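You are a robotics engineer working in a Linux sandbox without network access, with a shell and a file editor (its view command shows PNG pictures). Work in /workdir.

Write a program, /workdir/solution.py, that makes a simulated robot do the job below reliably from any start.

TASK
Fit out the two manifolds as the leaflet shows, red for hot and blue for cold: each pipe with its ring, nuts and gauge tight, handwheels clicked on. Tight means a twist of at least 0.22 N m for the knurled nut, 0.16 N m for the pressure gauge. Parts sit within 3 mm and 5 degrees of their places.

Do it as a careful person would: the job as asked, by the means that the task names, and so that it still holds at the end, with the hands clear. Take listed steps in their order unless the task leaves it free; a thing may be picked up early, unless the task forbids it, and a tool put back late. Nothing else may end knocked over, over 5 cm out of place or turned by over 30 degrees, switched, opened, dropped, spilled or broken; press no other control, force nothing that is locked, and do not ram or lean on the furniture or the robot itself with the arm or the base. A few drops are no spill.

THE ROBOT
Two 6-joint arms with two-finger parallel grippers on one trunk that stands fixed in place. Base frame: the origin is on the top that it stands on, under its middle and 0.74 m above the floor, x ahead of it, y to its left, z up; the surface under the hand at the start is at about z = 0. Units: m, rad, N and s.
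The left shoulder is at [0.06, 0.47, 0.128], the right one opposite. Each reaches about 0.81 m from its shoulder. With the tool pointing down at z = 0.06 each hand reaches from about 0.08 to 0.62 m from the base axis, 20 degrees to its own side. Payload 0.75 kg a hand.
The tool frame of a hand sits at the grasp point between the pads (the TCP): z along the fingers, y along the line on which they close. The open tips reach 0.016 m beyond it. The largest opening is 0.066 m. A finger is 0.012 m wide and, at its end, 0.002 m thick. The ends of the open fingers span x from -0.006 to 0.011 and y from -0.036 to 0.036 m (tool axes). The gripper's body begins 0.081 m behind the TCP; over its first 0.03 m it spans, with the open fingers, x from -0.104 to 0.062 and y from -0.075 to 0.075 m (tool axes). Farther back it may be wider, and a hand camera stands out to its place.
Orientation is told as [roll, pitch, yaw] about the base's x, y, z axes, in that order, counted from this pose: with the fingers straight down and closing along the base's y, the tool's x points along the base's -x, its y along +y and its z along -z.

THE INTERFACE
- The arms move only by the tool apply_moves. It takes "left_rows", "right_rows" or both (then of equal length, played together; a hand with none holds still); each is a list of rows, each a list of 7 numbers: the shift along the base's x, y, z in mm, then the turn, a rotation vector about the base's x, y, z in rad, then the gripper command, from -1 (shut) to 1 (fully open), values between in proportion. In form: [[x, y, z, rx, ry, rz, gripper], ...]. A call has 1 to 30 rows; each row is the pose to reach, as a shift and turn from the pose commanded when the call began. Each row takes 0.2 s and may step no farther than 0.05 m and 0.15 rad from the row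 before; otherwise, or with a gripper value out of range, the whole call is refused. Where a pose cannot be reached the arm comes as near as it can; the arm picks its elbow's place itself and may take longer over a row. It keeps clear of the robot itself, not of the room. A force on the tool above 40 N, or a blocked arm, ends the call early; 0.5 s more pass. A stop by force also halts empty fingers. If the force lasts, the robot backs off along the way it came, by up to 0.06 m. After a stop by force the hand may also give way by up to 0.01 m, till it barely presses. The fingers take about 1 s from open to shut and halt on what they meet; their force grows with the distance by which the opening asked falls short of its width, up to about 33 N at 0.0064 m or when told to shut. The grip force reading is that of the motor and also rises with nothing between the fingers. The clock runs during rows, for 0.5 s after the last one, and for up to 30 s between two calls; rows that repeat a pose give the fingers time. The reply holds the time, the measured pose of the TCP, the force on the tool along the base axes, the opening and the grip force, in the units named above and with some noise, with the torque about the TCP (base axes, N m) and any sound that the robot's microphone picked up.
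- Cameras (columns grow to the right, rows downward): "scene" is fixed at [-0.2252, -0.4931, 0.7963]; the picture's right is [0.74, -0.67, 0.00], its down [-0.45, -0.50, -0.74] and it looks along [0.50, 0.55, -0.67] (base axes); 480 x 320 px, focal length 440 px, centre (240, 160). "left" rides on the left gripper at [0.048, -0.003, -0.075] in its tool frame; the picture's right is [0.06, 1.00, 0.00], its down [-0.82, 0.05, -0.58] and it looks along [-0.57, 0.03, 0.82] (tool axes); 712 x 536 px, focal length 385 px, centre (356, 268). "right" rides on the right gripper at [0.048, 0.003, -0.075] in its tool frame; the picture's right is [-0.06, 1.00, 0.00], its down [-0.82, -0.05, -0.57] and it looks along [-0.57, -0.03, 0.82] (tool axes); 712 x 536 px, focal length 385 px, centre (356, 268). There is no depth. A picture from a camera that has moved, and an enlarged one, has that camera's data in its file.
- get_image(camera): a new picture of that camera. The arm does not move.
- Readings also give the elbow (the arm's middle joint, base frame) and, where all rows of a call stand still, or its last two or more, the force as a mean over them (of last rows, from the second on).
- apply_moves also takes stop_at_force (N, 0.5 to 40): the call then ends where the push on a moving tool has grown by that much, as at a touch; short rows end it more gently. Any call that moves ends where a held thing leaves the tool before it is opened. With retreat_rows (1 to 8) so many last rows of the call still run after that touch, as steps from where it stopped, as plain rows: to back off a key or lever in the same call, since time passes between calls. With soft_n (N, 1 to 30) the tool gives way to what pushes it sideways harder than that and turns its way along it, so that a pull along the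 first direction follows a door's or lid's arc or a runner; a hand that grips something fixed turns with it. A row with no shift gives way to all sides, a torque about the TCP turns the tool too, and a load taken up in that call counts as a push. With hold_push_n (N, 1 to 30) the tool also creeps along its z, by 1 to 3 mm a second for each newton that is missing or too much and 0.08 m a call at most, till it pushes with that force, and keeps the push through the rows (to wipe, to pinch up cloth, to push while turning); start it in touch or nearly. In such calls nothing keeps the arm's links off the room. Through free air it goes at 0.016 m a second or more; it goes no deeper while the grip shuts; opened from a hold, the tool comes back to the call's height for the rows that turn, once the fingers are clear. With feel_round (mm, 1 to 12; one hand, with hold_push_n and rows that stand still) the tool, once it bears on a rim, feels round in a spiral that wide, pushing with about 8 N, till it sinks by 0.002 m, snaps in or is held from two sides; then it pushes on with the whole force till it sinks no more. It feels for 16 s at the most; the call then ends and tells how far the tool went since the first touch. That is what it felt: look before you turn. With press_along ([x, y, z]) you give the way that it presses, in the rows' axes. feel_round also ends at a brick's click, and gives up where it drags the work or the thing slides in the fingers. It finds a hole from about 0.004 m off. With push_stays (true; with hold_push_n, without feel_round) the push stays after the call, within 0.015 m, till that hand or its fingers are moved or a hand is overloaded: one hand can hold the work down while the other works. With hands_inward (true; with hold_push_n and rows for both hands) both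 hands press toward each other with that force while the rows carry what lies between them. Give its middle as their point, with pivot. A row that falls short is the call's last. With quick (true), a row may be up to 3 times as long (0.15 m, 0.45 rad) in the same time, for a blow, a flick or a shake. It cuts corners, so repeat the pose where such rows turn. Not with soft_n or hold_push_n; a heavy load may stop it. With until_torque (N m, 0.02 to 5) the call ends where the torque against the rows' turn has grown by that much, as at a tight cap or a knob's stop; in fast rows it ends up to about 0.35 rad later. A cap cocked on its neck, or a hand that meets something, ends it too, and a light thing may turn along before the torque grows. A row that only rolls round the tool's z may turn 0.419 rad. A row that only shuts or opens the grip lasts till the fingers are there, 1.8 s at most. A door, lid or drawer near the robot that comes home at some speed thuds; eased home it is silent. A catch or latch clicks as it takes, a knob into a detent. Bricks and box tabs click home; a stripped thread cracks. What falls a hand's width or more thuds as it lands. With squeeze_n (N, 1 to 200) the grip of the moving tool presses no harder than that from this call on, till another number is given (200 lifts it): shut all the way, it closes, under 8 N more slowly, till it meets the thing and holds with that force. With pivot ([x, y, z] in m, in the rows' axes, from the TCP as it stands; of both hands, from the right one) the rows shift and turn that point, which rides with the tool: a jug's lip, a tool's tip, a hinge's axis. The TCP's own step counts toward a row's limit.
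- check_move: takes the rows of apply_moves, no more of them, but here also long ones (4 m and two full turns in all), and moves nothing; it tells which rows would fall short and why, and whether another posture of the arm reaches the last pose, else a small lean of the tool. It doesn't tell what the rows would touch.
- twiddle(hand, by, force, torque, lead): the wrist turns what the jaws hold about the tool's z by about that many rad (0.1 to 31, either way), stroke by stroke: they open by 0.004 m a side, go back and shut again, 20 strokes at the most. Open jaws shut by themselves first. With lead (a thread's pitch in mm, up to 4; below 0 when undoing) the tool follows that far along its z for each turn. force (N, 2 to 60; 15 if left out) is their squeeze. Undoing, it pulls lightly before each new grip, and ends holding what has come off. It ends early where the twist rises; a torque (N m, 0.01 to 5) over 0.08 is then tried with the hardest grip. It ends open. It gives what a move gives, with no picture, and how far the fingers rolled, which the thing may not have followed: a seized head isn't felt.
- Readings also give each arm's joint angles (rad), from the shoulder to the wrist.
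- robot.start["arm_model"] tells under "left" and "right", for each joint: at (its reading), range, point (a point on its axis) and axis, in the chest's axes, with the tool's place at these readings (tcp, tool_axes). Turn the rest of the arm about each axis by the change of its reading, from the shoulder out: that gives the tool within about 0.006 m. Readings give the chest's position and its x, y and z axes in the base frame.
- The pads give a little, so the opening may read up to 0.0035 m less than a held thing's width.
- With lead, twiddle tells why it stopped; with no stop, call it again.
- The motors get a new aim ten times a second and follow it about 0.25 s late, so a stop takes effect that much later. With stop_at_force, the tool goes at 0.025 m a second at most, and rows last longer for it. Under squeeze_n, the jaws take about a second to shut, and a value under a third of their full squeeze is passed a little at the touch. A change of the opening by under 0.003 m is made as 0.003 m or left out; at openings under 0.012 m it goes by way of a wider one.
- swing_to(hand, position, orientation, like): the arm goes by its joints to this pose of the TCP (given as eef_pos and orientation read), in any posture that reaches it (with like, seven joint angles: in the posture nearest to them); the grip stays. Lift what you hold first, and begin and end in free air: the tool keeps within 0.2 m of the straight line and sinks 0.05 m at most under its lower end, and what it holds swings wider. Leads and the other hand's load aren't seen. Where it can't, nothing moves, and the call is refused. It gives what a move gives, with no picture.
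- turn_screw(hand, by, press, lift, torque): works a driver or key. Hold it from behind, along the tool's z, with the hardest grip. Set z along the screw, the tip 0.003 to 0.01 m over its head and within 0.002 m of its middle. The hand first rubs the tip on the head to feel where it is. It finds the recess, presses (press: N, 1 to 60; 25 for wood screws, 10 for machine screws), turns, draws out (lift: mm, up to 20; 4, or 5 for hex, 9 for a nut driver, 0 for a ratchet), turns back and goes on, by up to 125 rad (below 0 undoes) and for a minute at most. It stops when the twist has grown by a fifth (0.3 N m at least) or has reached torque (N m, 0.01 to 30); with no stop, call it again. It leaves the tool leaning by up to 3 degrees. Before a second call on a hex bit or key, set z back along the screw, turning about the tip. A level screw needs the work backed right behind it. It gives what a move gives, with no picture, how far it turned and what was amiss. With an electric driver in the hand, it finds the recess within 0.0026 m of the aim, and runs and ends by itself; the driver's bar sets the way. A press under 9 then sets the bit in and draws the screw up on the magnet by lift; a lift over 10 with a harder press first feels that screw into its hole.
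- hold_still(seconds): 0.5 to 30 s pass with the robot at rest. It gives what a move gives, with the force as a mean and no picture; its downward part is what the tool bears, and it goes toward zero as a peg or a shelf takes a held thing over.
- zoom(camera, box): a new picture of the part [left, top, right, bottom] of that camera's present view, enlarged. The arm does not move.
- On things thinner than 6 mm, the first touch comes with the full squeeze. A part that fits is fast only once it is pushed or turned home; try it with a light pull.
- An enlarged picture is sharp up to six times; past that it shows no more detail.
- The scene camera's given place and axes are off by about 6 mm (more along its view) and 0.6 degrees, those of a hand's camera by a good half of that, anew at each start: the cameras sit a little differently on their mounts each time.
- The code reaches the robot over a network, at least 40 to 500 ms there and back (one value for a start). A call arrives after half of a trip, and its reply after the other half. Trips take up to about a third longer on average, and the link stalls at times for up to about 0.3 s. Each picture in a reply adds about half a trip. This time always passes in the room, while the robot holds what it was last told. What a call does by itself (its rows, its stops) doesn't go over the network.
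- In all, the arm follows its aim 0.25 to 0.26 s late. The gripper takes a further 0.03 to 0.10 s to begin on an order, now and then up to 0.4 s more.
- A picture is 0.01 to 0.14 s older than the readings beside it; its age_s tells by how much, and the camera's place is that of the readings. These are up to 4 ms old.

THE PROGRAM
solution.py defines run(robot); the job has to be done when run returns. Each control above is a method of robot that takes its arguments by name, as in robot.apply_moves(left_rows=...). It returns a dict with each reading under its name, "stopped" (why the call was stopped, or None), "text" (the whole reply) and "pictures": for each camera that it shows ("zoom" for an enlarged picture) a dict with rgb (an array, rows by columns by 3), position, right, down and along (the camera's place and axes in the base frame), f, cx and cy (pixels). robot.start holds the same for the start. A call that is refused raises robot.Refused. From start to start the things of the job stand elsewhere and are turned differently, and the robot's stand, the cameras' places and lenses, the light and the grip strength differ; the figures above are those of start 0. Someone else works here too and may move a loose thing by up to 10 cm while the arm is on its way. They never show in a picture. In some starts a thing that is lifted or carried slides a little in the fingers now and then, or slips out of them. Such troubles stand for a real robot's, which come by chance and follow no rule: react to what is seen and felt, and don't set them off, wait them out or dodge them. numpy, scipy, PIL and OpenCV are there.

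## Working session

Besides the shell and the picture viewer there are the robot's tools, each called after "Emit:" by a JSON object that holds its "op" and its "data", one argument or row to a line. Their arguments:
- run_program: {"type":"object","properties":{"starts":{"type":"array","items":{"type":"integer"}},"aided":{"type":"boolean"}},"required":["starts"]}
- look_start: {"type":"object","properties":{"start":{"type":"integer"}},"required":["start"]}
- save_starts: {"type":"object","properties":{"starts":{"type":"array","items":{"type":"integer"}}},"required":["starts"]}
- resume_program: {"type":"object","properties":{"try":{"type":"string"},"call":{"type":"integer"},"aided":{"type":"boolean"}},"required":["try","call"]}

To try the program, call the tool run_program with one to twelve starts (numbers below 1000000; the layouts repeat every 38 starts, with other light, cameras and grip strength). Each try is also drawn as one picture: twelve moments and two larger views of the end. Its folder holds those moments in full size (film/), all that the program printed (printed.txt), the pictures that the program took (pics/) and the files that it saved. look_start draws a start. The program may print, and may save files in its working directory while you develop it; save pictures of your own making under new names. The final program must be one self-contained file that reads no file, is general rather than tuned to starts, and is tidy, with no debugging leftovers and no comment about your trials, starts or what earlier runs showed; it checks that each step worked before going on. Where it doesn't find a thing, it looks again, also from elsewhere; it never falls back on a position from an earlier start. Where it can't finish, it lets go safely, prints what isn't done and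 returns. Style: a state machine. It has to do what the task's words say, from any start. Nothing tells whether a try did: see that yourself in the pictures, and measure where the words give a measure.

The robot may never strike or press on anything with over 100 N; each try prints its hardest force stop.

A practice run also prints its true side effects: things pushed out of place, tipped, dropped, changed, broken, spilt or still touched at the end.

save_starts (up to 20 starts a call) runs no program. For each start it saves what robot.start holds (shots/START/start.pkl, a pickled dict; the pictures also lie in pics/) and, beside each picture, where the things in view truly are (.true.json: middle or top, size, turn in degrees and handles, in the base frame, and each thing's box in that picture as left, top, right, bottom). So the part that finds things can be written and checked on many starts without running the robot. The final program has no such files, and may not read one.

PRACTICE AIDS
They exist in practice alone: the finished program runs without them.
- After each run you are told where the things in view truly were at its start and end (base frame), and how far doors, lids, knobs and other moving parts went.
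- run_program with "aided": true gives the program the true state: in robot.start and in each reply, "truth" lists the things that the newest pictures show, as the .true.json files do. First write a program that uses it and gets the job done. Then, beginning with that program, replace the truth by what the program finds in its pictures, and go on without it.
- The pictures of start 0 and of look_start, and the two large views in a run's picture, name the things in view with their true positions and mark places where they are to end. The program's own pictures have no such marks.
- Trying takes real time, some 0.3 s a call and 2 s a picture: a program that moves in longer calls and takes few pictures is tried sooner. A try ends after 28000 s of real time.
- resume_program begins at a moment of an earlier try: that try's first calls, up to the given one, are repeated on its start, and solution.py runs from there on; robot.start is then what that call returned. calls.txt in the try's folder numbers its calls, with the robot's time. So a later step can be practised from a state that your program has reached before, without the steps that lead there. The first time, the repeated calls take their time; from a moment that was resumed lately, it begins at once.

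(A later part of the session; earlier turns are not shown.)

```bash
cd /workdir; cat src/55_table.py src/60_plan.py
```

```text
# ---------------------------------------------------------------- the table and what stands on it

class Part:
    def __init__(self, kind, T, score=1.0):
        self.kind, self.T, self.score = kind, T, score

    @property
    def at(self):
        return self.T[:3, 3]

    @property
    def axis(self):
        return self.T[:3, 2]

    def rod(self):
        return self.at - self.kind.half * self.axis, self.at + self.kind.half * self.axis, self.kind.radius


def quality(view, eye, points):
    """How well a picture, were it taken from that pose, shows the points: best from near and from above."""
    seen = carry(inverse(eye), points)
    distance = norm(seen)
    steepness = (eye[2, 3] - points[..., 2]) / distance
    return view.sees(view.pixel(seen)) * (seen[..., 2] > 0.04) * np.minimum(0.35 / distance, 1.5) * steepness ** 2


def disc(radius):
    return cv2.getStructuringElement(cv2.MORPH_ELLIPSE, (2 * radius + 1, 2 * radius + 1))


class Table:
    """Maps where bare wood was seen and which parts are where, and gives the heights that the hands must clear."""
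    CELL, CORNER, SIZE = 0.003, np.array([-0.06, -0.72]), (290, 540)
    STEEPNESS, BLOCK_HEIGHT, TALLEST, ELBOW_ROOM = 2.5, 0.03, 0.22, 0.165

    def __init__(self, calibration):
        self.calibration, self.loose, self.mounted = calibration, [], []
        self.cells = grid(*(self.CORNER[k] + self.CELL * np.arange(self.SIZE[k]) for k in (0, 1)), [0])
        self.seen, self.wood, self.warmth = np.zeros((3, len(self.cells)), np.float32)
        self.trodden = np.zeros(self.SIZE, np.uint8)
        self.ground = self.walls(self.trodden)

    def cell(self, points):
        return np.round((points[..., :2] - self.CORNER) / self.CELL).astype(int).clip(0, np.subtract(self.SIZE, 1))

    def on_plate(self, points, margin=0.0):
        return np.all(abs(carry(inverse(self.calibration.plate), points)[..., :2]) < np.add(PLATE_HALF, margin), -1)

    def rods(self, but=None):
        parts = [part.rod() for part in self.loose + self.mounted if part is not but]
        return moved_rods(self.calibration.plate, MANIFOLDS.rods) + parts

    def walls(self, bare):
        """A wall may stand to either side, beyond the shoulders and the last bare wood."""
        y = self.cells[:, 1].reshape(self.SIZE)
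        known = [arm.shoulder[1] + arm.sign * self.ELBOW_ROOM for arm in self.calibration.arms]
        known += y[0, bare.sum(0) > 15].tolist()
        return ((y < min(known)) | (y > max(known))).astype(np.float32)

    def survey(self, view):
        """Notes where a picture shows wood. Wooden blocks show by their warmer colour."""
        weight = quality(view, view.eye, self.cells)
        pixels = view.pixel(carry(inverse(view.eye), self.cells + 0.008 * Z))
        r, g, b = view.sample(cv2.blur(view.rgb, (3, 3)), pixels).T
        total = r + g + b + 8
        brown, red = (r - b) / total, (r - g) / total
        wood = weight * ((brown > 0.05) & (brown < 0.27) & (red > 0.015) & (red < 0.62 * brown) & (total > 50))
        self.seen += weight
        if (wood > 0.3).sum() > 500:
            self.wood += wood
            self.warmth += wood * (brown + red - np.median((brown + red)[wood > 0.3]))

    def map(self):
        """Whatever is neither bare wood nor a known thing may rise steeply."""
        for part in self.loose:
            ends = [self.cell(end)[::-1].tolist() for end in part.rod()[:2]]
            cv2.line(self.trodden, *ends, 1, 2 * int(part.kind.radius / self.CELL) + 7)
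        known = self.on_plate(self.cells, 0.008) | (self.cells[:, 0] < 0.02)
        for arm in self.calibration.arms:
            known |= norm((self.cells - arm.shoulder)[:, :2]) < BASE_RADIUS + 0.03
        wood = (self.wood > np.maximum(0.25 * self.seen, 0.08)).reshape(self.SIZE)
        bare = cv2.medianBlur(self.trodden | wood | known.reshape(self.SIZE), 5)
        bare = cv2.morphologyEx(bare, cv2.MORPH_OPEN, disc(2))
        _, regions, stats, _ = cv2.connectedComponentsWithStats(bare)
        bare &= stats[regions, cv2.CC_STAT_AREA] > 2000
        warm = (~known & (self.warmth > 0.055 * self.wood + 1e-3)).reshape(self.SIZE).astype(np.uint8)
        blocks = self.BLOCK_HEIGHT * cv2.morphologyEx(warm, cv2.MORPH_OPEN, disc(4))
        cones = np.minimum(self.STEEPNESS * self.CELL * cv2.distanceTransform(1 - bare, cv2.DIST_L2, 5), self.TALLEST)
        self.ground = np.maximum.reduce([cones, blocks.astype(np.float32), self.walls(bare & wood)])

    def heights(self, but=None, spare=None):
        """The obstacles, but for one part and for what stands upright within 2 cm of the place 'spare'."""
        heights = self.ground.copy()
        if but is None or not self.on_plate(but.at):
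            heights = np.maximum(heights, PLATE_TOP * self.on_plate(self.cells).reshape(self.SIZE), dtype=np.float32)
        robot = [(arm.shoulder * (1, 1, 0), arm.shoulder * (1, 1, 0) + top * Z, radius) for arm in self.calibration.arms
                 for top, radius in ((0.027, BASE_RADIUS), (0.17, TURRET_RADIUS))] + [(0 * Z, Z, MAST_RADIUS)]
        for a, b, radius in self.rods(but) + robot:
            if spare is None or max(norm((a - spare)[:2]), norm((b - spare)[:2])) > 0.02:
                stamp = np.zeros(self.SIZE, np.float32)
                top = max(a[2], b[2]) + radius * norm(unit(b - a)[:2])
                cv2.line(stamp, self.cell(a)[::-1].tolist(), self.cell(b)[::-1].tolist(), top, round(2 * radius / self.CELL))
                heights = np.maximum(heights, stamp)
        return heights

    # -- finding parts

    def rate(self, views, kind, T, reach):
        """Tries shifts of a part along the table, and gives the one that most of its edges bear out."""
        rods = [rod for rod in self.rods() if norm(rod[0] + rod[1] - 2 * T[:3, 3]) > 0.04]
        rated = [(quality(view, view.eye, T[:3, 3]), view) for view in views]
        rated = sorted((item for item in rated if item[0] > 0.05), key=lambda item: -item[0])[:5]
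        rated = [item for item in rated if not hidden(T[None, :3, 3], item[1].eye[:3, 3], rods)[0]]
        for step, count in ((reach / 5, 5), (reach / 15, 2)):
            shifts = grid(*[step * np.arange(-count, count + 1)] * 2, [0])
            shown, matched = np.full(len(shifts), 4.0), np.zeros(len(shifts))
            for weight, view in rated:
                counts = view.match(kind.shape, inverse(view.eye) @ T, shifts @ view.eye[:3, :3])
                shown, matched = shown + weight ** 2 * counts[0], matched + weight ** 2 * counts[1]
            scores = matched / shown
            T = shifted(T, shifts[np.argmax(scores - 0.2 * norm(shifts))])
        return Part(kind, T, scores.max())

    def blobs(self, views, kind, height):
        """Where patches of the kind's colour and about its size are, if they are at that height."""
        places, end = [], np.pi * kind.radius ** 2
        for view in views:
            _, _, stats, middles = cv2.connectedComponentsWithStats(view.paint(kind.colour))
            rays = view.ray(middles) @ view.eye[:3, :3].T
            depths = (height - view.eye[2, 3]) / np.minimum(rays[:, 2], -1e-3)
            areas = stats[:, cv2.CC_STAT_AREA] * (depths / view.f) ** 2
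            found = view.eye[:3, 3] + rays * depths[:, None]
            likely = (areas > 0.2 * end) & (areas < 2 * end + 8 * kind.radius * kind.half)
            for place in found[likely & (quality(view, view.eye, found) > 0.15)]:
                if self.ground[tuple(self.cell(place))] < 0.07 and all(norm(place - other) > 0.007 for other in places):
                    places.append(place)
        return places

    def spot(self, fresh, views, kind, rests):
        """All in the fresh views that may be a part of that kind lying in one of those ways, the likeliest first."""
        found = []
        for angle, height in rests:
            for place in self.blobs(fresh, kind, height + kind.face * np.cos(angle)):
                if hidden(place[None] * (1, 1, 0), place + Z, self.rods())[0]:
                    continue
                for yaw in np.arange(0, np.pi * (2 - kind.two_way), np.pi / 12) if np.sin(angle) > 0.1 else [0]:
                    axes = about_z(yaw) @ about_y(angle)
                    at = place - kind.face * axes[:, 2]
                    for floor in (0, PLATE_TOP) if self.on_plate(at, 0.01) else (0,):
                        found.append(self.rate(views, kind, pose(axes, at + floor * Z), 0.014))
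        free = [part for part in found if not hidden(part.at[None], part.at + Z, self.rods())[0]]
        return sorted(free, key=lambda part: -part.score)

    def examine(self, view, part, reach):
        """Fits a part in a close picture, within 'reach' of where it is thought to be."""
        rough = self.rate([view], part.kind, part.T, reach)
        upright = lean(part.axis) < 0.1
        sway = 0.01 if upright else 0.15
        spread = np.diag([2 * MM, 2 * MM, 1.5 * MM, sway, sway, 0])
        rods = [rod for rod in self.rods(part) if norm(rod[0] + rod[1] - 2 * part.at) > 0.03]
        fit = view.fit(part.kind.shape, inverse(view.eye) @ rough.T, spread, (6, 5, 4, 3, 2, 2),
                       moved_rods(inverse(rough.T), rods))
        T = view.eye @ fit.T
        axes = np.eye(3) if upright else about_z(np.arctan2(T[1, 2], T[0, 2])) @ about_y(lean(T[:3, 2]))
        return Part(part.kind, pose(axes, T[:3, 3]), (rough.score + fit.share) / 2)


# ---------------------------------------------------------------- planning

PINCH, TIPS = np.array([3.5, 0, 11]) * MM, 0.016
BODY = np.r_[grid(np.linspace(-0.104, 0.062, 15), np.linspace(-0.075, 0.075, 13), [-0.079]),
             grid(np.linspace(-0.104, 0.062, 5), np.linspace(-0.075, 0.075, 5), [-0.111]),
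             grid([0.04, 0.068], [-0.022, 0, 0.022], [-0.066, -0.09])]
LINK = 0.035 * np.r_[np.eye(3), -np.eye(3)]
SPINS = np.arange(0, 2 * np.pi, np.pi / 12)
STEEPEST, HOVER, HIGHEST = 1.05, 0.045, 0.32


@functools.lru_cache(32)
def finger_points(opening):
    one = np.vstack([grid(np.linspace(max(-1.5 - 0.37 * t, -25), min(9 + 0.2 * t, 22), 3),
                          (0.1 * t, min(2 + 0.42 * t, 9 + 0.25 * t)), [-t]) for t in (0, 5, 10, 16, 24, 33, 43, 54, 66, 80)])
    one = one * MM + (0, opening / 2, TIPS)
    return np.r_[one, one * (1, -1, 1)]


def part_points(kind, hold):
    rim = np.array([about_z(spin)[:, 0] for spin in SPINS[::3]]) * kind.radius
    return carry(hold, np.r_[rim + kind.half * Z, rim - kind.half * Z])


def hold_at(kind, angle):
    """The pose in the tool of a part that is held with its axis at that angle to the fingers."""
    return pose(about_y(angle) @ DOWN, PINCH) @ pose(at=-kind.pinch * Z)


def tilt(tool):
    return lean(-tool[:3, 2])


def parking(arm):
    return pose(DOWN, arm.shoulder * (1, 1, 0) + (0.28, -0.03 * arm.sign, 0.3))


def hover_over(tool):
    return shifted(tool, HOVER * unit(Z - tool[:3, 2]))


def raised(tool, rise, aside=0.0):
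    """The pose so much higher, and so far aside that the hand's camera looks past a held part."""
    return shifted(tool, rise * Z - aside * unit(tool[:3, 0] * (1, 1, 0)))


def ladder(arm, T, top):
    """Joint angles that lift the tool from T to that height, drawing it in or out where the arm needs that."""
    rungs = []
    while T[2, 3] < top - 0.002:
        T = shifted(T, min(0.012 + 0.006 * len(rungs), 0.028, top - T[2, 3]) * Z)
        outward = unit((T[:3, 3] - arm.shoulder) * (1, 1, 0))
        choices = (shifted(T, k * MM * outward) for k in (0, -5, 5, -10, 10, -20, 20, -35, 35))
        T = next((choice for choice in choices if arm.reaches(choice)), None)
        if T is None:
            break
        rungs.append((T[2, 3], arm.joints(T)))
    return rungs


class Terrain:
    """A height map, and the poses and routes that keep a hand clear of it."""
    MARGINS = np.array([-3, -1, 0, 1, 2, 3, 5, 7, 10])

    def __init__(self, table, but=None, spare=None):
        self.table, self.heights = table, table.heights(but, spare)
        heights = np.where(self.heights > 0, self.heights, np.float32(-1))
        self.layers = np.array([(cv2.dilate if k > 0 else cv2.erode)(heights, disc(abs(k))) + k * table.CELL
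                                for k in self.MARGINS.tolist()])

    def clearance(self, points):
        i, j = self.table.cell(points).T
        return np.r_[-6, self.MARGINS][(points[:, 2] > self.layers[:, i, j]).all(1).sum()] * self.table.CELL

    def crowding(self, arm, tool, fingers, passing=False):
        """Near 0 with room to spare, 4 at a touch, more in a collision. Fingers need more room in passing."""
        q = arm.backward(tool)
        places = arm.chain(q)[0]
        corner = arm.shoulder + 0.3 * (about_z(q[0]) @ about_y(q[1]))[:, 2]
        links = np.r_[np.linspace(places[2], places[3], 7), [carry(tool, -0.15 * Z), corner]]
        body = np.r_[carry(tool, BODY), (links[:, None] + LINK).reshape(-1, 3)]
        fingers = carry(tool, fingers)
        wide = min(self.clearance(body), body[:, 2].min())
        if passing:
            return 4 * np.exp(-min(wide, self.clearance(fingers), fingers[:, 2].min()) / 0.007)
        return 4 * np.exp(-wide / 0.007) + 4 * np.exp(-self.clearance(fingers) / 0.003)

    def route(self, arm, goal, fingers):
        """The joint path to a pose: straight up, across at the lowest height with room, straight down."""
        start = arm.tool()
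        ups, downs = ([(T[2, 3], q)] + ladder(arm, T, HIGHEST) for T, q in ((start, arm.q), (goal, arm.joints(goal))))
        best = np.inf, None
        for height in np.arange(min(start[2, 3], goal[2, 3]), HIGHEST + 0.05, 0.025):
            up, down = ([q for _, q in rungs[:1 + sum(z < height - 0.004 for z, _ in rungs)]] for rungs in (ups, downs))
            swing = np.linspace(up[-1], down[-1], int(abs((down[-1] - up[-1]) * (1, 1, 1, 0.5, 0.5, 0.2)).max() / 0.04) + 2)
            cost = sum(self.crowding(arm, arm.forward(q + arm.errors[:6]), fingers, True) - 0.054 for q in swing)
            if cost + 3 * height < best[0]:
                best = cost + 3 * height, up[1:] + up[-1:] + down[-1:] + down[::-1]
            if cost < 0.1:
                break
        return best[1]

    def rate(self, arm, tool, opening, above):
        """The cost of working at a pose that is reached from the pose 'above'."""
        if tilt(tool) > STEEPEST or not (arm.reaches(tool, 0.06) and arm.reaches(above, 0.02)):
            return np.inf
        roll, fingers = abs(arm.backward(tool)[5]), finger_points(opening)
        return (max(self.crowding(arm, T, fingers) for T in (tool, above))
                + 0.8 * tilt(tool) ** 2 + 0.03 * roll ** 2 + 3 * max(roll - 2.5, 0))

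    def grasps(self, arm, part, failed):
        """For each angle in the hand, the cheapest way to take a part: cost, tool pose and the part's pose in it."""
        kind, found = part.kind, []
        floor = PLATE_TOP * self.table.on_plate(part.at)
        for angle in np.arange(-3, 3.01, 0.2):
            best = np.inf, None, None
            for flip, spin in itertools.product((np.eye(3), DOWN)[:1 + kind.two_way], SPINS):
                T = part.T @ pose(flip @ about_z(spin))
                tool = T @ inverse(hold_at(kind, angle))
                if tilt(tool) < STEEPEST and abs(tool[2, 1]) < 0.2:
                    lift = max(floor + MM - carry(tool, finger_points(kind.opening))[:, 2].min(), 0)
                    tool = shifted(tool, lift * Z)
                    cost = self.rate(arm, tool, kind.opening, hover_over(tool)) + (lift / 0.004) ** 2
                    cost += sum(3 for other in failed if norm(gap(tool, other) * (30, 30, 30, 1, 1, 1)) < 0.5)
                    if cost < best[0]:
                        best = cost, tool, inverse(tool) @ T
            if best[0] < np.inf:
                found.append(best)
        return found

    def placing(self, arm, kind, hold, foot, rise, aside=0.0):
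        """The cheapest way to bring a held part down upright with its foot at a place: cost and tool pose."""
        tools = [pose(about_z(spin), foot + kind.half * Z) @ inverse(hold) for spin in SPINS]
        return min(((self.rate(arm, tool, kind.opening, raised(tool, rise, aside)), tool) for tool in tools),
                   key=lambda item: item[0])

    def clearings(self, mounter):
        """Free places on the table where the mounting arm can take a part from straight above, the best first."""
        room = cv2.distanceTransform((self.heights == 0).astype(np.uint8), cv2.DIST_L2, 5).ravel() * self.table.CELL
        cells = self.table.cells
        reach = norm((cells - mounter.shoulder)[:, :2])
        worth = np.minimum(room, 0.06) - 0.05 * norm(cells - self.table.calibration.plate[:3, 3])
        worth[(reach < 0.25) | (reach > 0.53) | (cells[:, 0] < 0.1) | (room < 0.035)] = -1
        places = []
        while len(places) < 12 and worth.max() > -1:
            places.append(cells[worth.argmax()])
            worth[norm(cells - places[-1]) < 0.05] = -1
        return places

    def setting_down(self, arm, kind, hold, places):
        """The cheapest way to stand a held part in one of the clearings: cost and tool pose."""
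        best = np.inf, None
        for rank, place in enumerate(places):
            cost, tool = self.placing(arm, kind, hold, place, HOVER)
            if cost + 0.1 * rank < best[0]:
                best = cost + 0.1 * rank, tool
            if best[0] < 0.1 * rank + 0.8 * tilt(hold) ** 2 + 0.5:
                break
        return best


class Scout:
    """Picks the poses from which a hand's camera shows most of what has not been seen well yet."""

    def __init__(self, table, arms):
        self.table, self.cells = table, grid(np.arange(0, 0.72, 0.025), np.arange(-0.5, 0.8, 0.025), [0])
        self.lookouts = {arm: self.find_lookouts(arm) for arm in arms}
        self.shown = {arm: np.array([quality(arm.camera.sample, T @ arm.camera.mount, self.cells)
                                     for T in self.lookouts[arm]], np.float32) for arm in arms}
        self.focus(np.zeros(3), 1)

    @staticmethod
    def find_lookouts(arm):
        found = []
        for heading, reach, pitch, roll in grid(np.radians(np.arange(-75, 16, 15)) * arm.sign, [0.24, 0.32, 0.4, 0.47],
                                                [-0.3, 0, 0.3], [-2.6, -1.5, 0, 1.5, 2.6]):
            T = pose(about_z(heading) @ about_y(-pitch) @ about_z(roll) @ DOWN,
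                     arm.shoulder * (1, 1, 0) + about_z(heading) @ (reach, 0, 0.28))
            if arm.reaches(T, 0.1):
                found.append(T)
        return found

    def focus(self, centre, radius):
        """Forgets the pictures so far, and wants to see the table around a place."""
        self.need = 1 / (1 + (norm((self.cells - centre)[:, :2]) / radius) ** 4)
        self.views, self.used, self.rounds = [], 0, 0

    def best(self, arm, terrain, need):
        """The gain and the pose of the arm's best lookout that is clear of the terrain."""
        gains = self.shown[arm] @ need
        for k, T in enumerate(self.lookouts[arm]):
            gains[k] *= 1 - 0.03 * abs(arm.backward(T) - arm.q).sum()
            gains[k] *= all(view.arm is not arm or norm(gap(view.eye, T @ arm.camera.mount) * (8, 8, 8, 1, 1, 1)) > 0.4
                            for view in self.views)
        for k in np.argsort(-gains):
            if terrain.crowding(arm, self.lookouts[arm][k], finger_points(FULL_OPENING), True) < 0.3:
                return gains[k], self.lookouts[arm][k]
        raise Halt('no lookout is clear')

    def note(self, view):
        self.views.append(view)
        shown = ~hidden(self.cells + 0.015 * Z, view.eye[:3, 3], self.table.rods())
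        self.need *= 1 - 0.6 * shown * np.minimum(quality(view, view.eye, self.cells), 1)
```

```bash
cd /workdir; cat src/70_job.py
```

```text
# ---------------------------------------------------------------- the state machine

class Job:
    """Each state is a method that does one step, checks it, and returns the next state."""
    MOST_SETBACKS, MOST_VIEWS, RELAY_COST, TOO_COSTLY = 14, 30, 2.5, 25
    STROKE, PAD_MIDDLE = 2.72, 3.5 * MM

    def __init__(self, robot):
        self.robot, self.arms = robot, [Arm(robot, side) for side in ('left', 'right')]
        self.arm = self.mounter = self.arms[0]
        self.calibration = Calibration(self.arms)
        self.table = Table(self.calibration)
        self.scout = Scout(self.table, self.arms)
        self.seats, self.undone, self.decoys = list(SEATS), [], []
        self.part = self.hold = self.goal = self.terrain = self.entry = None
        self.start_seat()

    def run(self, state):
        retries = {self.approach: self.choose, self.grasp: self.choose, self.aim: self.carry, self.insert: self.carry,
                   self.set_down: self.carry, self.release: self.check, self.tighten: self.screw, self.finish: None}
        while state:
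            try:
                state = state()
            except (Halt, self.robot.Refused):
                state = self.recover(retries.get(state, state))

    # -- helpers

    @property
    def seat(self):
        return self.seats[0]

    def start_seat(self):
        self.setbacks, self.misses, self.failed, self.fastened = 0, 0, [], False

    def on_seat(self, height):
        return carry(self.calibration.plate, (*self.seat.place, height))

    def missing(self, kind):
        return sum(seat.kind is kind for seat in self.seats) - sum(part.kind is kind for part in self.table.loose)

    def holding(self):
        return abs(self.arm.opening - self.part.kind.width) < 0.004

    def held_point(self, height):
        """A point on the held part's axis, so far above its foot, in the tool's frame."""
        return carry(self.hold, (height - self.part.kind.half) * Z)

    def travel(self, goal, opening=None):
        """Takes the hand, with what it holds, to a pose."""
        arm = self.arm
        fingers = finger_points(round(max(arm.opening, opening or 0), 3))
        if self.hold is not None:
            fingers = np.r_[fingers, part_points(self.part.kind, self.hold)]
        path = Terrain(self.table).route(arm, goal, fingers)
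        if opening is not None:
            arm.ask_opening(opening)
        arm.follow(path, rest=True)
        if self.hold is not None and not self.holding():
            raise Halt('the part is gone')

    def lift(self, height):
        """Raises the hand straight up until its tips are at that height."""
        rungs = ladder(self.arm, self.arm.tool(), height + TIPS)
        if rungs:
            self.arm.follow([q for _, q in rungs], rest=True)

    def use(self, arm):
        if arm is not self.arm:
            self.travel(parking(self.arm))
            self.arm = arm

    def look(self):
        """Takes a picture with the hand in use, and learns from the plate if it shows."""
        view, rods = self.arm.look(), []
        if self.calibration.place is not None:
            parts = self.table.loose + self.table.mounted
            if self.hold is not None:
                parts = parts + [Part(self.part.kind, self.arm.tool() @ self.hold)]
            rods = moved_rods(inverse(self.calibration.plate), [part.rod() for part in parts])
        self.calibration.sight(view, rods)
        return view

    def look_out(self, arms):
        """Takes the most telling picture that one of these arms can; an arm must first see the plate."""
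        terrain, choices = Terrain(self.table), []
        for arm in arms:
            need = self.table.on_plate(self.scout.cells) * 1.0 if self.calibration.count(arm) < 2 else self.scout.need
            gain, lookout = self.scout.best(arm, terrain, need)
            choices.append((gain * (1.4 if arm is self.arm else 1), arm, lookout))
        _, arm, lookout = max(choices, key=lambda choice: choice[0])
        self.use(arm)
        self.travel(lookout, FULL_OPENING)
        self.scout.note(self.look())

    def upright(self, roll, tips, x):
        """The tool straight down over the seat: its wrist rolled so, its tips at that height, the seat's axis at x."""
        at = self.on_seat(tips + TIPS)
        toward = at - self.arm.shoulder
        axes = about_z(np.arctan2(toward[1], toward[0])) @ DOWN
        axes = axes @ about_z(roll - self.arm.joints(pose(axes, at))[5])
        return pose(axes, at - x * axes[:, 0])

    def seating(self, terrain, hold):
        seat = self.seat
        return terrain.placing(self.mounter, seat.kind, hold, self.on_seat(seat.lands), seat.rise, seat.aside)

    # -- states that find things

    def find_plate(self):
        other = self.arms[1]
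        other.follow([other.joints(parking(other))], rest=True)
        for yaw, y in itertools.product((0, -0.9, 0.9), (0.2, 0.32, 0.1)):
            self.arm.follow([self.arm.joints(pose(about_z(yaw) @ DOWN, (0.24, y, 0.3)))], rest=True)
            view = self.look()
            if self.calibration.place is not None:
                self.scout.focus(self.calibration.plate[:3, 3], 0.42)
                self.scout.note(view)
                return self.survey
        return self.finish

    def survey(self):
        for arm, count in zip(self.arms, (7, 4)):
            while sum(view.arm is arm for view in self.scout.views) < count:
                self.look_out([arm])
        return self.search

    def search(self):
        """Looks on for the parts whose places aren't known, and takes less sure finds as it goes on."""
        table, scout = self.table, self.scout
        for _ in range(2):
            self.look_out(self.arms)
        views = [locate(view) for view in scout.views]
        fresh, scout.used = views[scout.used:], len(views)
        for view in fresh:
            table.survey(view)
        table.map()
        scout.rounds += 1
        least = max(0.65 - 0.05 * scout.rounds, 0.45)
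        for kind in dict.fromkeys(seat.kind for seat in self.seats):
            for rests in (kind.rests[:1], kind.rests[1:]):
                for part in table.spot(views if rests[:1] == kind.rests[:1] else fresh, views, kind,
                                       rests) if self.missing(kind) > 0 else []:
                    known = table.loose + [decoy for decoy in self.decoys if decoy.kind is kind]
                    if part.score > least and self.missing(kind) > 0 and all(norm(part.at - o.at) > 0.015 for o in known):
                        table.loose.append(part)
        table.map()
        wanted = any(self.missing(seat.kind) > 0 for seat in self.seats)
        if any(part.kind is self.seat.kind for part in table.loose) and (not wanted or scout.rounds > 3):
            return self.choose
        return self.search if len(views) < self.MOST_VIEWS else self.skip

    def lost(self, place):
        self.setbacks += 1
        self.scout.focus(place, 0.14)
        return self.search

    # -- states that fetch a part

    def choose(self):
        """Plans which part to take for the next seat, with which hand and how."""
        if not self.seats:
            return self.finish
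        if self.setbacks > self.MOST_SETBACKS:
            return self.skip
        kind = self.seat.kind
        parts = [part for part in self.table.loose if part.kind is kind]
        if not parts:
            self.scout.focus(self.calibration.plate[:3, 3], 0.42)
            return self.search
        at_seat, choices = Terrain(self.table, spare=self.on_seat(0)), []
        clearings = at_seat.clearings(self.mounter)
        for part in parts:
            terrain = Terrain(self.table, but=part)
            choices += [(cost + 1 - part.score, part, arm, tool, hold)
                        for arm in self.arms for cost, tool, hold in terrain.grasps(arm, part, self.failed)]
        best = self.TOO_COSTLY, None
        for cost, part, arm, tool, hold in sorted(choices, key=lambda choice: choice[0]):
            if arm is self.mounter and cost < best[0]:
                best = min(best, (cost + self.seating(at_seat, hold)[0] + 2 * tilt(hold) ** 2, (part, arm, tool)),
                           key=lambda item: item[0])
            if cost + self.RELAY_COST < best[0]:
                best = min(best, (cost + self.RELAY_COST + at_seat.setting_down(arm, kind, hold, clearings)[0],
                                  (part, arm, tool)), key=lambda item: item[0])
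        if best[1] is None:
            return self.skip
        self.part, arm, self.goal = best[1]
        self.use(arm)
        return self.approach

    def approach(self):
        """Looks at the part from just above it."""
        part = self.part
        self.travel(hover_over(self.goal), part.kind.opening)
        found = self.table.examine(self.look(), part, 0.015)
        if found.score < 0.4:
            self.table.loose.remove(part)
            if part.score < 0.6:
                self.decoys.append(part)
            return self.lost(part.at)
        change = gap(part.T, found.T)
        self.goal = found.T @ inverse(part.T) @ self.goal
        part.T, part.score = found.T, max(part.score, found.score)
        if norm(change[:3]) > 0.007 or norm(change[3:]) > 0.15:
            self.setbacks += 1
            return self.choose
        return self.grasp

    def grasp(self):
        arm, part = self.arm, self.part
        self.failed.append(self.goal)
        arm.glide(self.goal, 0.012, touch=True)
        if norm(gap(arm.tool(), self.goal)[:3]) > 1.2 * MM:
            arm.glide(self.goal, touch=True)
        if norm(gap(arm.tool(), self.goal)[:3]) > 5 * MM:
            raise Halt('something is in the way')
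        arm.relax()
        arm.shut()
        if not self.holding():
            arm.open(part.kind.opening)
            raise Halt('the fingers missed')
        self.failed.pop()
        hold = inverse(arm.tool()) @ part.T
        if part.kind.two_way and hold[2, 2] > 0:
            hold = hold @ pose(DOWN)
        axis = unit(hold[:3, 2] * (1, 0, 1))
        self.hold = pose(align(hold[:3, 2], axis) @ hold[:3, :3], hold[:3, 3] * (1, 0, 1))
        self.table.loose.remove(part)
        return self.carry

    def carry(self):
        """Decides whether the held part can go to its seat as it is held, or must first be stood on the table."""
        terrain = Terrain(self.table, spare=self.on_seat(0))
        direct, self.goal = self.seating(terrain, self.hold) if self.arm is self.mounter else (np.inf, None)
        direct += 2 * tilt(self.hold) ** 2
        if direct > self.RELAY_COST:
            cost, tool = terrain.setting_down(self.arm, self.part.kind, self.hold, terrain.clearings(self.mounter))
            if cost + self.RELAY_COST + 1 < direct:
                self.goal = tool
                return self.set_down
        return self.aim if direct < np.inf else self.skip

    def refit_hold(self, view):
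        """Finds how the part sits in the fingers now. Tells whether that is about as it was thought to."""
        shape, before = self.part.kind.shape, self.hold
        spread = lever(inverse(before)) @ lever(pose(at=PINCH)) @ np.diag([3 * MM, 0.3 * MM, 3 * MM, 0.01, 0.1, 0])
        fit = view.fit(shape, inverse(self.arm.camera.mount) @ before, spread, (12, 10, 8, 6, 4, 3, 2, 2))
        if fit.share > 0.4:
            self.hold = self.arm.camera.mount @ fit.T
        change = gap(before, self.hold)
        return norm(change[:3]) < 0.005 and norm(change[3:5]) < 0.12

    def set_down(self):
        """Stands the held part in a clearing, from where the mounting arm can take it well."""
        arm, kind = self.arm, self.part.kind
        place = (self.goal @ self.hold)[:3, 3]
        self.travel(raised(self.goal, HOVER))
        if not self.refit_hold(self.look()):
            self.setbacks += 1
            return self.carry
        axes = align((self.goal @ self.hold)[:3, 2], Z) @ self.goal[:3, :3]
        tool = pose(axes, place - axes @ self.hold[:3, 3])
        arm.follow(arm.straight(raised(tool, 0.008), 0.012))
        arm.glide(raised(tool, -1.5 * MM), 0.004, touch=True)
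        arm.relax()
        place = (arm.tool() @ self.hold)[:3, 3]
        self.hold = None
        self.table.loose.append(Part(kind, pose(at=(*place[:2], kind.half))))
        arm.open(kind.opening)
        self.setbacks += 1
        return self.choose

    # -- states that mount it

    def aim(self):
        """Looks at the held part and at its seat from close by."""
        seat = self.seat
        self.travel(raised(self.goal, seat.rise, seat.aside))
        view = self.look()
        if not self.holding():
            raise Halt('the part is gone')
        if not self.refit_hold(view):
            self.setbacks += 1
            return self.carry
        self.entry = self.on_seat(seat.meets)
        if seat.on_pipe:
            pipe, T = PIPES[seat.manifold], pose(at=self.on_seat(0.1))
            spread = lever(pose(at=-0.035 * Z)) @ np.diag([0.4 * MM, 0.4 * MM, 0.5 * MM, 0.03, 0.03, 0])
            rods = [Part(seat.kind, self.arm.tool() @ self.hold).rod(), (self.on_seat(0), self.on_seat(0.09), 0.012)]
            fit = view.fit(pipe.shape, inverse(view.eye) @ T, spread, (12, 10, 8, 6, 4, 3, 2, 2), moved_rods(inverse(T), rods))
            if fit.share < 0.4:
                raise Halt('the pipe does not show')
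            self.entry = carry(view.eye @ fit.T, pipe.half * Z)
        return self.insert

    def insert(self):
        """Lowers the part onto its seat, and feels whether it goes in. Each new try is a little to the side."""
        arm, seat = self.arm, self.seat
        guide = self.held_point(seat.meets - seat.catches)
        axes = align((self.goal @ self.hold)[:3, 2], Z) @ self.goal[:3, :3]
        entry = self.entry + 0.8 * MM * np.sqrt(max(self.misses - 1, 0)) * about_z(2.4 * self.misses)[:, 0]
        end = self.on_seat(seat.lands + seat.meets - seat.catches)

        def at(foot):
            share = (seat.catches - foot) / (seat.catches - seat.lands)
            point = entry + np.clip(share, 0, 1) * (end - entry) * (1, 1, 0) + (foot - seat.catches) * Z
            return pose(axes, point - axes @ guide)

        def reached(foot):
            return carry(arm.tool(), guide)[2] < carry(at(foot), guide)[2]

        arm.follow(arm.straight(at(seat.meets + 0.012), 0.015))
        arm.glide(at(seat.catches + 0.004), 0.008, touch=seat.catches < seat.meets)
        arm.settle(at(seat.catches + 0.003), guide)
        arm.glide(at(max(seat.catches - 0.007, seat.lands - 0.002)), 0.003, touch=True)
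        if reached(seat.catches - 0.0028):
            for _ in range(2):
                if not reached(seat.lands + 0.001):
                    arm.glide(at(seat.lands - 0.002), 0.008, touch=True)
            if reached(seat.lands + 0.003) and self.holding():
                return self.release
        self.misses += 1
        raise Halt('the part did not go in')

    def release(self):
        self.arm.relax()
        self.hold = None
        self.arm.open(self.seat.kind.opening)
        return self.screw if self.seat.twist else self.press if self.seat.clicks else self.check

    def screw(self):
        """Runs the part down its thread with a light grip, stroke by stroke, until it turns harder."""
        arm, seat = self.arm, self.seat
        opening, tips = min(seat.kind.width + 0.012, FULL_OPENING), seat.home + seat.kind.half - 0.002 + 0.009 * (seat.kind is GAUGE)
        arm.ask_opening(opening)
        arm.glide(self.upright(arm.q[5], tips, 0), 0.01, rest=True)
        for _ in range(7):
            arm.roll(-self.STROKE)
            arm.glide(self.upright(-self.STROKE, tips, 0.5 * MM))
            arm.settle(self.upright(-self.STROKE, tips, 0.5 * MM), within=MM)
            arm.relax()
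            arm.shut(squeeze=12)
            if not self.holding():
                arm.open(opening)
                return self.check
            stopped = arm.roll(self.STROKE, until_torque=0.12)['stopped']
            arm.relax()
            arm.open(opening)
            if stopped:
                self.goal = self.upright(arm.q[5] - np.pi * (arm.q[5] > 2), tips, self.PAD_MIDDLE)
                return self.tighten
        raise Halt('the thread does not take')

    def tighten(self):
        """Twists with the full grip, in small steps, until the wrist reads the torque that is wanted."""
        arm, seat = self.arm, self.seat
        opening = arm.opening
        arm.roll(arm.joints(self.goal)[5])
        arm.glide(self.goal)
        arm.settle(self.goal, within=MM)
        arm.relax()
        arm.shut()
        start, twists = arm.q[5], [0, 0]
        while min(twists[-2:]) < seat.twist and arm.q[5] - start < 0.4 and len(twists) < 60:
            arm.roll(arm.aim[5] + max(seat.twist - twists[-1], 0) / 15 + 0.004)
            twists.append(arm.twist)
        self.fastened = np.sort(twists)[-3:].mean() > 0.8 * seat.twist
        arm.relax()
        arm.open(opening)
        if not self.fastened:
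            raise Halt('it is not tight')
        return self.check

    def press(self):
        """Presses on the handwheel's hub with shut fingertips until it clicks."""
        arm, seat = self.arm, self.seat
        top = seat.lands + 2 * seat.kind.half
        self.lift(top + 0.012)
        arm.shut()
        roll = arm.q[5]
        arm.glide(self.upright(roll, top + 0.006, self.PAD_MIDDLE), 0.01)
        arm.settle(self.upright(roll, top + 0.003, self.PAD_MIDDLE), within=MM)
        for depth in np.arange(0.004, 0.026, 0.0025):
            self.fastened = 'snap' in arm.glide(self.upright(roll, top - depth, self.PAD_MIDDLE), touch=True)['text']
            if self.fastened or arm.push > 35:
                break
        self.lift(top + 0.02)
        if not self.fastened:
            raise Halt('there was no click')
        return self.check

    def check(self):
        """Looks whether the part sits on its seat."""
        seat, kind = self.seat, self.seat.kind
        part = Part(kind, pose(at=self.on_seat((seat.home if self.fastened else seat.lands) + kind.half)))
        for roll in (self.arm.q[5], wrap(self.arm.q[5] + 2)):
            tips = max(part.at[2] + kind.half + 0.03, seat.meets + 0.012)
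            self.travel(self.upright(np.clip(roll, -2.6, 2.6), tips, -0.012), FULL_OPENING)
            if self.table.examine(self.look(), part, 0.003).score > 0.3:
                break
        else:
            return self.lost(part.at)
        if not self.fastened and (seat.twist or seat.clicks):
            return self.screw if seat.twist else self.press
        self.table.mounted.append(part)
        self.seats.pop(0)
        self.start_seat()
        return self.choose

    # -- states for when things go wrong, and the end

    def recover(self, retry):
        """Backs off after a halt, and goes on with the state 'retry' unless the part was dropped."""
        arm = self.arm
        self.setbacks += 1
        place = arm.tool()[:3, 3]
        try:
            arm.relax()
            if self.hold is None and arm.grip < -0.9:
                arm.open(min(arm.opening + 0.012, FULL_OPENING))
            self.lift(place[2] + 0.03)
        except (Halt, self.robot.Refused):
            self.setbacks += 1
        if retry and self.setbacks > self.MOST_SETBACKS + 4:
            return self.finish if self.calibration.place is None or retry == self.skip else self.skip
        if self.hold is not None and not self.holding():
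            self.hold = None
            over_seat = arm is self.mounter and norm((place - self.on_seat(0))[:2]) < 0.02
            return self.check if over_seat else self.lost(place)
        return retry

    def skip(self):
        """Gives up the present seat and those that build on it."""
        if self.hold is not None:
            return self.finish
        self.undone += [seat for seat in self.seats if seat.place == self.seat.place]
        self.seats = [seat for seat in self.seats if seat not in self.undone]
        self.start_seat()
        return self.choose

    def finish(self):
        for seat in self.undone + self.seats:
            print('Not done:', seat.name)
        if self.calibration.place is not None:
            self.travel(parking(self.arm))
        return None


def run(robot):
    job = Job(robot)
    job.run(job.find_plate)
```

```bash
cd /workdir; cat dev/drive.py dev/lib.py dev/calls.py dev/pics.py dev/views.py
```

```text
"""Dev driver: runs the Job with a log, a trace file (with truth, if aided) and saved states."""
import lib
from lib import *
import traceback,gzip,resource
NAME={'pipe':'pipe stub','ring':'copper ring','nut':'knurled nut','handwheel':'valve handwheel','gauge':'pressure gauge'}
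SHARED={id(o):f's{i}' for i,o in enumerate(list(SEATS)+[RING,NUT,GAUGE,*PIPES.values(),*WHEELS.values()])}
UNSHARED={f's{i}':o for i,o in enumerate(list(SEATS)+[RING,NUT,GAUGE,*PIPES.values(),*WHEELS.values()])}
def f1(v,k=1000): return '['+' '.join('%.1f'%(x*k) for x in np.ravel(v))+']'
class Tr:
    f=None;job=None;robot=None;Y=None
    @classmethod
    def say(c,*a):
        if c.f: print(*a,file=c.f,flush=True)
    @classmethod
    def W(c):
        """true base frame -> my frame"""
        return c.job.calibration.plate@pose(at=(-.315,.225-c.Y,0))
    @classmethod
    def truth(c,kind,at):
        tr=getattr(c.robot,'truth',None) or []
        if c.Y is None or not tr: return ''
        ts=[(carry(c.W(),t['centre'])-at,t) for t in tr if t['name']==NAME[kind.name.split()[-1]]]
        if not ts: return 'T:none'
        d,t=min(ts,key=lambda x:norm(x[0]));return f"T-me {f1(d)} tilt {t['tilt']}"
class P(pickle.Pickler):
    def persistent_id(s,o):
        if isinstance(o,(Logged,Replay)): return 'robot'
        if id(o) in SHARED: return SHARED[id(o)]
        if o is Tr.job.table.cells: return 'cells'
        if o is Tr.job.scout.shown: return 'shown'
def savejob(job,state):
    os.makedirs('states',exist_ok=True);views=job.scout.views
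    if state not in ('search',): job.scout.views=[]
    smp=[a.camera.sample for a in job.arms]
    for a in job.arms: a.camera.sample=None
    with gzip.open(f'states/{job.robot.n:04d}_{state}.pkl','wb',1) as f: P(f).dump((job,Tr.Y))
    job.scout.views=views
    for a,s in zip(job.arms,smp): a.camera.sample=s
def loadjob(run,n,robot):
    path=sorted(glob.glob(f'/workdir/runs/{run}/states/{n:04d}_*.pkl'),key=os.path.getmtime)[-1]
    class U(pickle.Unpickler):
        def persistent_load(s,i):
            if i=='robot': return robot
            if i=='cells': return grid(*(Table.CORNER[k]+Table.CELL*np.arange(Table.SIZE[k]) for k in (0,1)),[0])
            return UNSHARED.get(i)
    job,Tr.Y=U(gzip.open(path)).load()
    start=pickle.load(open(f'/workdir/runs/{run}/first.pkl','rb'))
    for a in job.arms:
        v=View(start['pictures'][a.side]);a.camera.mask_fingers(v,.066);a.camera.sample=v
    job.scout.shown=Scout(job.table,job.arms).shown;Tr.job=job;job.first=start
    return job,path.split('/')[-1][5:-4]
STATES='find_plate survey search choose approach grasp carry set_down aim insert release screw tighten press check skip finish'.split()
def wrapstate(name):
    fn=getattr(Job,name)
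    def w(s):
        r=s.robot;t0=time.process_time()
        if Tr.Y is None:
            ys=[t['centre'][1] for t in getattr(r,'truth',None) or [] if t['name']=='pipe stub' and abs(t['centre'][2]-.044)<.002]
            if ys: Tr.Y=min((.315,.365,.415,.465),key=lambda y:abs(y-np.median(ys)))
        if Tr.f and name in ('choose','search','carry','screw','press') and isinstance(r,Logged): savejob(s,name)
        Tr.say(f"{r.n} t{r.last['time']:.0f} {name.upper()} {s.arm.side[0]} {s.seats[0].name if s.seats and name=='choose' else ''}")
        try: nxt=fn(s)
        except Halt as e: Tr.say(f'   !! HALT {r.n} {e}');Tr.events.append(f'{r.n}:{name}:{str(e)[:60]}');raise
        except r.Refused as e: Tr.say(f'   !! REFUSED {r.n} {e}');Tr.events.append(f'{r.n}:{name}:REFUSED {str(e)[:80]}');raise
        Tr.cpu[name]=Tr.cpu.get(name,0)+time.process_time()-t0
        a=s.arm
        if name=='search':
            for p in s.table.loose: 
                if not hasattr(p,'told'): p.told=1;Tr.say(f'   found {p.kind.name} {f1(p.at)} lean {lean(p.axis):.1f} s {p.score:.2f}')
        if name=='choose' and nxt==s.approach: Tr.say(f'   {a.side} {f1(s.part.at)} tilt {tilt(s.goal):.2f} q {f1(a.backward(s.goal),1)} crowd {Terrain(s.table,but=s.part).crowding(a,s.goal,finger_points(s.part.kind.opening)):.1f}')
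        if name=='grasp': Tr.say(f'   miss {f1(gap(s.goal,a.tool())[:3])} w {a.opening} hold {f1(s.hold[:3,3])}')
        if name=='aim' and nxt==s.insert: Tr.say(f'   entry {f1(s.entry-s.on_seat(s.seat.meets))} slack {f1(a.slack[:3])} tilt {tilt(s.goal):.2f} q5 {a.q[5]:.1f}')
        if name=='insert': Tr.say(f'   foot {f1(carry(a.tool(),s.held_point(0))-s.on_seat(s.seat.lands))} F {a.push}')
        if nxt and nxt.__name__ in ('search','skip') and name not in('survey',): Tr.events.append(f'{r.n}:{name}>{nxt.__name__}')
        return nxt
    w.__name__=name;setattr(Job,name,w)
Tr.events=[];Tr.cpu={}
for _n in STATES: wrapstate(_n)
_ex=Table.examine
def examine(s,view,part,*a,**k):
    p=_ex(s,view,part,*a,**k);Tr.say(f'   examine {Tr.robot.n} {part.kind.name} s {p.score:.2f} moved {f1(p.at-part.at)} {Tr.truth(p.kind,p.at)}');return p
Table.examine=examine
_rh=Job.refit_hold
def refit_hold(s,view):
    b=s.hold;Tr.fits=[];ok=_rh(s,view);g=gap(b,s.hold)
    Tr.say(f"   hold {Tr.robot.n} share {max(f.share for f in Tr.fits):.2f} shift {f1(s.hold[:3,3]-b[:3,3])} turn {norm(g[3:5])*57.3:.1f} {Tr.truth(s.part.kind,(s.arm.tool()@s.hold)[:3,3])}");return ok
Job.refit_hold=refit_hold
_fit=View.fit;Tr.fits=[]
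def fit(s,*a,**k):
    f=_fit(s,*a,**k);Tr.fits=Tr.fits[-20:]+[f];return f
View.fit=fit
_si=Calibration.sight
def sight(s,view,*a):
    ok=_si(s,view,*a);f=Tr.fits[-1]
    if Tr.f and not ok and f.found>40: Tr.say(f'   nosight {Tr.robot.n} {f.found} {f.share:.2f}')
    return ok
Calibration.sight=sight
_roll=Arm.roll
def roll(s,angle,**k):
    r=_roll(s,angle,**k)
    if k: Tr.say(f'   stroke to {s.q[5]:.2f} w {s.opening} off {f1(s.tool()[:3,3]-Tr.job.on_seat(0))}')
    elif s.grip<-.9: Tr.f and print(f' {s.twist:.2f}',end='',file=Tr.f)
    return r
Arm.roll=roll
def drive(robot,resume=None,until=None):
    robot=Logged(robot,resume[1] if resume else 0);Tr.robot=robot;Tr.f=open('trace.txt','w')
    try:
        if resume: job,state=loadjob(*resume[:2],robot);state=resume[2] if len(resume)>2 else state;first=job.__dict__.pop('first')
        else: job=Tr.job=Job(robot);state='find_plate';first=robot.start
        pickle.dump({'pictures':{k:first['pictures'][k] for k in('left','right')}},open('first.pkl','wb'))
        if until: job.seats=job.seats[:until] if isinstance(until,int) else [s for s in job.seats if until(s)]
        job.run(getattr(job,state))
    except Exception: traceback.print_exc();Tr.say(traceback.format_exc())
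    print('t',robot.last['time'],'calls',robot.n,'events',' | '.join(Tr.events)[:900])
    Tr.say('cpu',{k:round(v) for k,v in Tr.cpu.items()},'MB',resource.getrusage(0).ru_maxrss//1024)
import glob,pickle,sys,os,json,time
for _f in sorted(glob.glob('/workdir/src/[0-8]*.py')): exec(compile(open(_f).read(),_f,'exec'),globals())
np.set_printoptions(precision=2,suppress=True,linewidth=200)
def show(view,items=(),gamma=.7):
    im=(255*(view.rgb.clip(0,255)/255)**gamma).astype(np.uint8);im[view.free==0]//=2
    for shape,T,*rest in items:
        E=shape.edges(inverse(T)[:3,3],rest[0] if rest else ());Q,uv,n=view.project(T,E)
        for u in uv[view.sees(uv)]: cv2.circle(im,tuple(np.round(u*8).astype(int)),6,(0,255,0),-1,cv2.LINE_AA,3)
    return im
def sheet(ims,cols=2,name='a',scale=1):
    h=max(i.shape[0] for i in ims);w=max(i.shape[1] for i in ims)
    ims=[np.pad(i,((0,h-i.shape[0]),(0,w-i.shape[1]),(0,0))) for i in ims];ims+=[ims[0]*0]*(-len(ims)%cols)
    im=np.vstack([np.hstack(ims[i:i+cols]) for i in range(0,len(ims),cols)])
    if scale!=1: im=cv2.resize(im,None,fx=scale,fy=scale,interpolation=cv2.INTER_AREA if scale<1 else cv2.INTER_CUBIC)
    cv2.imwrite(f'/workdir/v/{name}.png',im[...,::-1])
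MD=np.array([1000]*3+[57.3]*3)
class Logged:
    """Dev wrapper: numbers the calls and streams them to log.pkl."""
    def __init__(s,robot,n=0):
        s.r=robot;s.n=n;s.start=robot.start;s.Refused=robot.Refused;s.f=open('log.pkl','wb');s.last=robot.start;s.truth=robot.start.get('truth');s.put('start',{},robot.start)
    def put(s,name,kw,rep):
        if isinstance(rep,dict) and rep.get('pictures'):
            rep={**rep,'pictures':{k:{**p,'rgb':cv2.imencode('.png',p['rgb'],[cv2.IMWRITE_PNG_COMPRESSION,1])[1]} for k,p in rep['pictures'].items()}}
        pickle.dump((s.n,name,kw,rep),s.f);s.f.flush()
    def __getattr__(s,name):
        def call(**kw):
            s.n+=1
            try: rep=getattr(s.r,name)(**kw)
            except s.Refused as e: s.put(name,kw,str(e));raise
            s.put(name,kw,rep)
            if 'time' in rep and 'left_eef_pos' in rep: s.last=rep
            if rep.get('truth'): s.truth=rep['truth']
            return rep
        return call
def readlog(path,pics=True):
    f=open(path if path.endswith('.pkl') else glob.glob(f'/workdir/runs/{path}*/log.pkl')[0],'rb')
    while True:
        try: n,name,kw,rep=pickle.load(f)
        except EOFError: return
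        if pics and isinstance(rep,dict):
            for p in (rep.get('pictures') or {}).values(): p['rgb']=cv2.imdecode(p['rgb'],1)
        yield n,name,kw,rep
class _P(pickle.Pickler):
    def persistent_id(s,o): return 'robot' if isinstance(o,(Logged,Replay)) else None
def save(obj,robot,tag=''):
    os.makedirs('states',exist_ok=True);_P(open(f'states/{robot.n:04d}.pkl','wb')).dump(obj);print(f'[saved {robot.n} {tag}]')
def load(run,n,robot):
    class U(pickle.Unpickler):
        def persistent_load(s,i): return robot
    return U(open(glob.glob(f'/workdir/runs/{run}*/states/{n:04d}.pkl')[0],'rb')).load()
class Replay:
    class Refused(Exception): pass
    def __init__(s,run,n=0):
        s.it=readlog(run);s.n,_,_,s.start=next(s.it);s.last=s.start
        while s.n<n: s.n,_,_,s.last=next(s.it)
    def __getattr__(s,name):
        def call(**kw):
            s.n,nm,k,rep=next(s.it);assert nm==name,(s.n,nm,name)
            if isinstance(rep,str): raise s.Refused(rep)
            if rep.get('truth'): s.truth=rep['truth']
            return rep
        return call
def down(p,yaw=0,tilt=0,toward=0): return pose(turn(-tilt*about_z(toward)@Y)@about_z(yaw)@DOWN,p)
def travel(a,T,h=.2,**kw):
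    now=a.tool();path=[];q=a.q
    if now[2,3]<h-.005: path+=a.straight(shifted(now,Z*(h-now[2,3])));q=path[-1]
    over=shifted(T,Z*max(0,h-T[2,3]));e=a.joints(over);n=int(abs((e-q)/[.09,.09,.1,.13,.13,.13]).max())+1
    path+=list(np.linspace(q,e,n+1)[1:])
    if T[2,3]<h: path+=a.straight(T,since=e)
    else: path+=[e]
    return a.follow(path,**kw)
def say(r,keys=('left_wrist_force','left_wrist_torque','left_grip_width','left_gripper_force')):
    t=r['text'];print('   |',' / '.join(l for l in t.split('\n') if not l.startswith(('left_','right_','chest','time','left joints','right joints','hardest','stops so')))[:600],[r[k] for k in keys],'t',r['time'])
from lib import *
run=sys.argv[1];lo,hi=(int(sys.argv[2]),int(sys.argv[3])) if len(sys.argv)>3 else (0,9999);only='stops' in sys.argv
for n,name,kw,r in readlog(run,False):
    if not lo<=n<=hi or name=='start': continue
    if isinstance(r,str): print(n,name,'REFUSED',r[:200]);continue
    side='right' if 'right_rows' in kw or kw.get('hand')=='right' or kw.get('camera')=='right' else 'left'
    if name in('get_image','zoom'):
        if not only: print(n,name)
        continue
    t=' / '.join(l for l in r['text'].split('\n') if not l.startswith(('left_','right_','chest','time','left joints','right joints','hardest','stops so')))
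    if only and not t: continue
    rows=kw.get(side+'_rows');o={k:v for k,v in kw.items() if 'rows' not in k}
    print(n,name[:5],side[0],len(rows) if rows else '',np.round(rows[-1],1) if rows else '',o or '',np.array(r[side+'_eef_pos'])*1000,'F',r[side+'_wrist_force'],'w',r[side+'_grip_width'],'t',r['time'],t[:400])
from lib import *
run=sys.argv[1];want=[int(x) for x in sys.argv[2:] if x.isdigit()];opt=dict(x.split('=') for x in sys.argv[2:] if '=' in x)
ims=[];ns=[]
for n,name,kw,rep in readlog(run):
    if name in ('zoom','get_image') and (not want or n in want) and not isinstance(rep,str):
        im=(255*(list(rep['pictures'].values())[0]['rgb']/255)**.7).astype(np.uint8)[:int(opt.get('h',999))];im=im.copy();cv2.putText(im,str(n),(5,25),0,.8,(255,255,0),2);ims.append(im);ns.append(n)
print(ns);sheet(ims,int(opt.get('c',2)),scale=float(opt.get('s',1)))
from lib import *
from layouts import KIND
def kind_of(t,v=None):
    k=KIND.get(t['name'])
    return {'ring':RING,'nut':NUT,'gauge':GAUGE,'pipe':PIPES,'wheel':WHEELS}.get(k)
def views(run):
    """(n, view, parts) for every hand picture of a logged aided run; calibration redone with the present code"""
    it=readlog(run);start=next(it)[3]
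    class R: pass
    R.start=start;arms=[Arm(R,s) for s in ('left','right')];cal=Calibration(arms);last=start;Y=None
    for n,name,kw,rep in it:
        if isinstance(rep,str): continue
        if name!='get_image': last=rep;continue
        a=arms[kw['camera']=='right'];a.opening=last[a.side+'_grip_width'];v=View(rep['pictures'][a.side],a.camera.balance);a.camera.mask_fingers(v,a.opening)
        v.arm=a;v.q=a.q=a.backward(a.camera.read_tool(v));locate(v);tr=rep.get('truth',[]);v.opening=a.opening;v.held=last[a.side+'_gripper_force']>8
        if Y is None:
            ys=[t['centre'][1] for t in tr if t['name']=='pipe stub']
            if ys: Y=min((.315,.365,.415,.465),key=lambda y:abs(y-np.median(ys)))
        parts=[]
        for t in tr:
            k=kind_of(t)
            if k is not None and Y: parts.append((k,np.array(t['centre'])-(.315,Y-.225,0),t))
        rods=[Part(k if not isinstance(k,dict) else k[RED],pose(at=c)).rod() for k,c,t in parts]
        v.sighted=cal.sight(v,rods);v.cal=cal;out=[]
        for k,c,t in parts if cal.place is not None else []:
            c=carry(cal.plate,c)
            if isinstance(k,dict):
                u=v.pixel(carry(inverse(v.eye),c+(.01*X if k is WHEELS else .02*Z)));p=cv2.getRectSubPix(v.raw,(9,9),tuple(u.clip(0,800).tolist())).mean((0,1));k=k[RED if p[0]>p[2] else BLUE]
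            out.append((k,c,t))
        yield n,v,out
def crop(v,kind,T,size=300,shape=None):
    C=inverse(v.eye)@T;u=v.pixel(C[:3,3]+C[:3,2]*kind.half*.5);half=int(max(kind.radius*1.5,kind.half*.9)*v.f/C[2,3]);s=size/(2*half)
    M=np.array([[s,0,size/2-s*u[0]],[0,s,size/2-s*u[1]]]);im=cv2.warpAffine((255*(v.rgb.clip(0,255)/255)**.7).astype(np.uint8),M,(size,size),flags=cv2.INTER_CUBIC)
    E=(shape or kind.shape).edges(inverse(C)[:3,3]);uv=v.project(C,E)[1]
    for p in uv[v.sees(uv)]: cv2.circle(im,tuple(np.round((M@np.r_[p,1])*8).astype(int)),9,(0,255,0),-1,cv2.LINE_AA,3)
    return im
```

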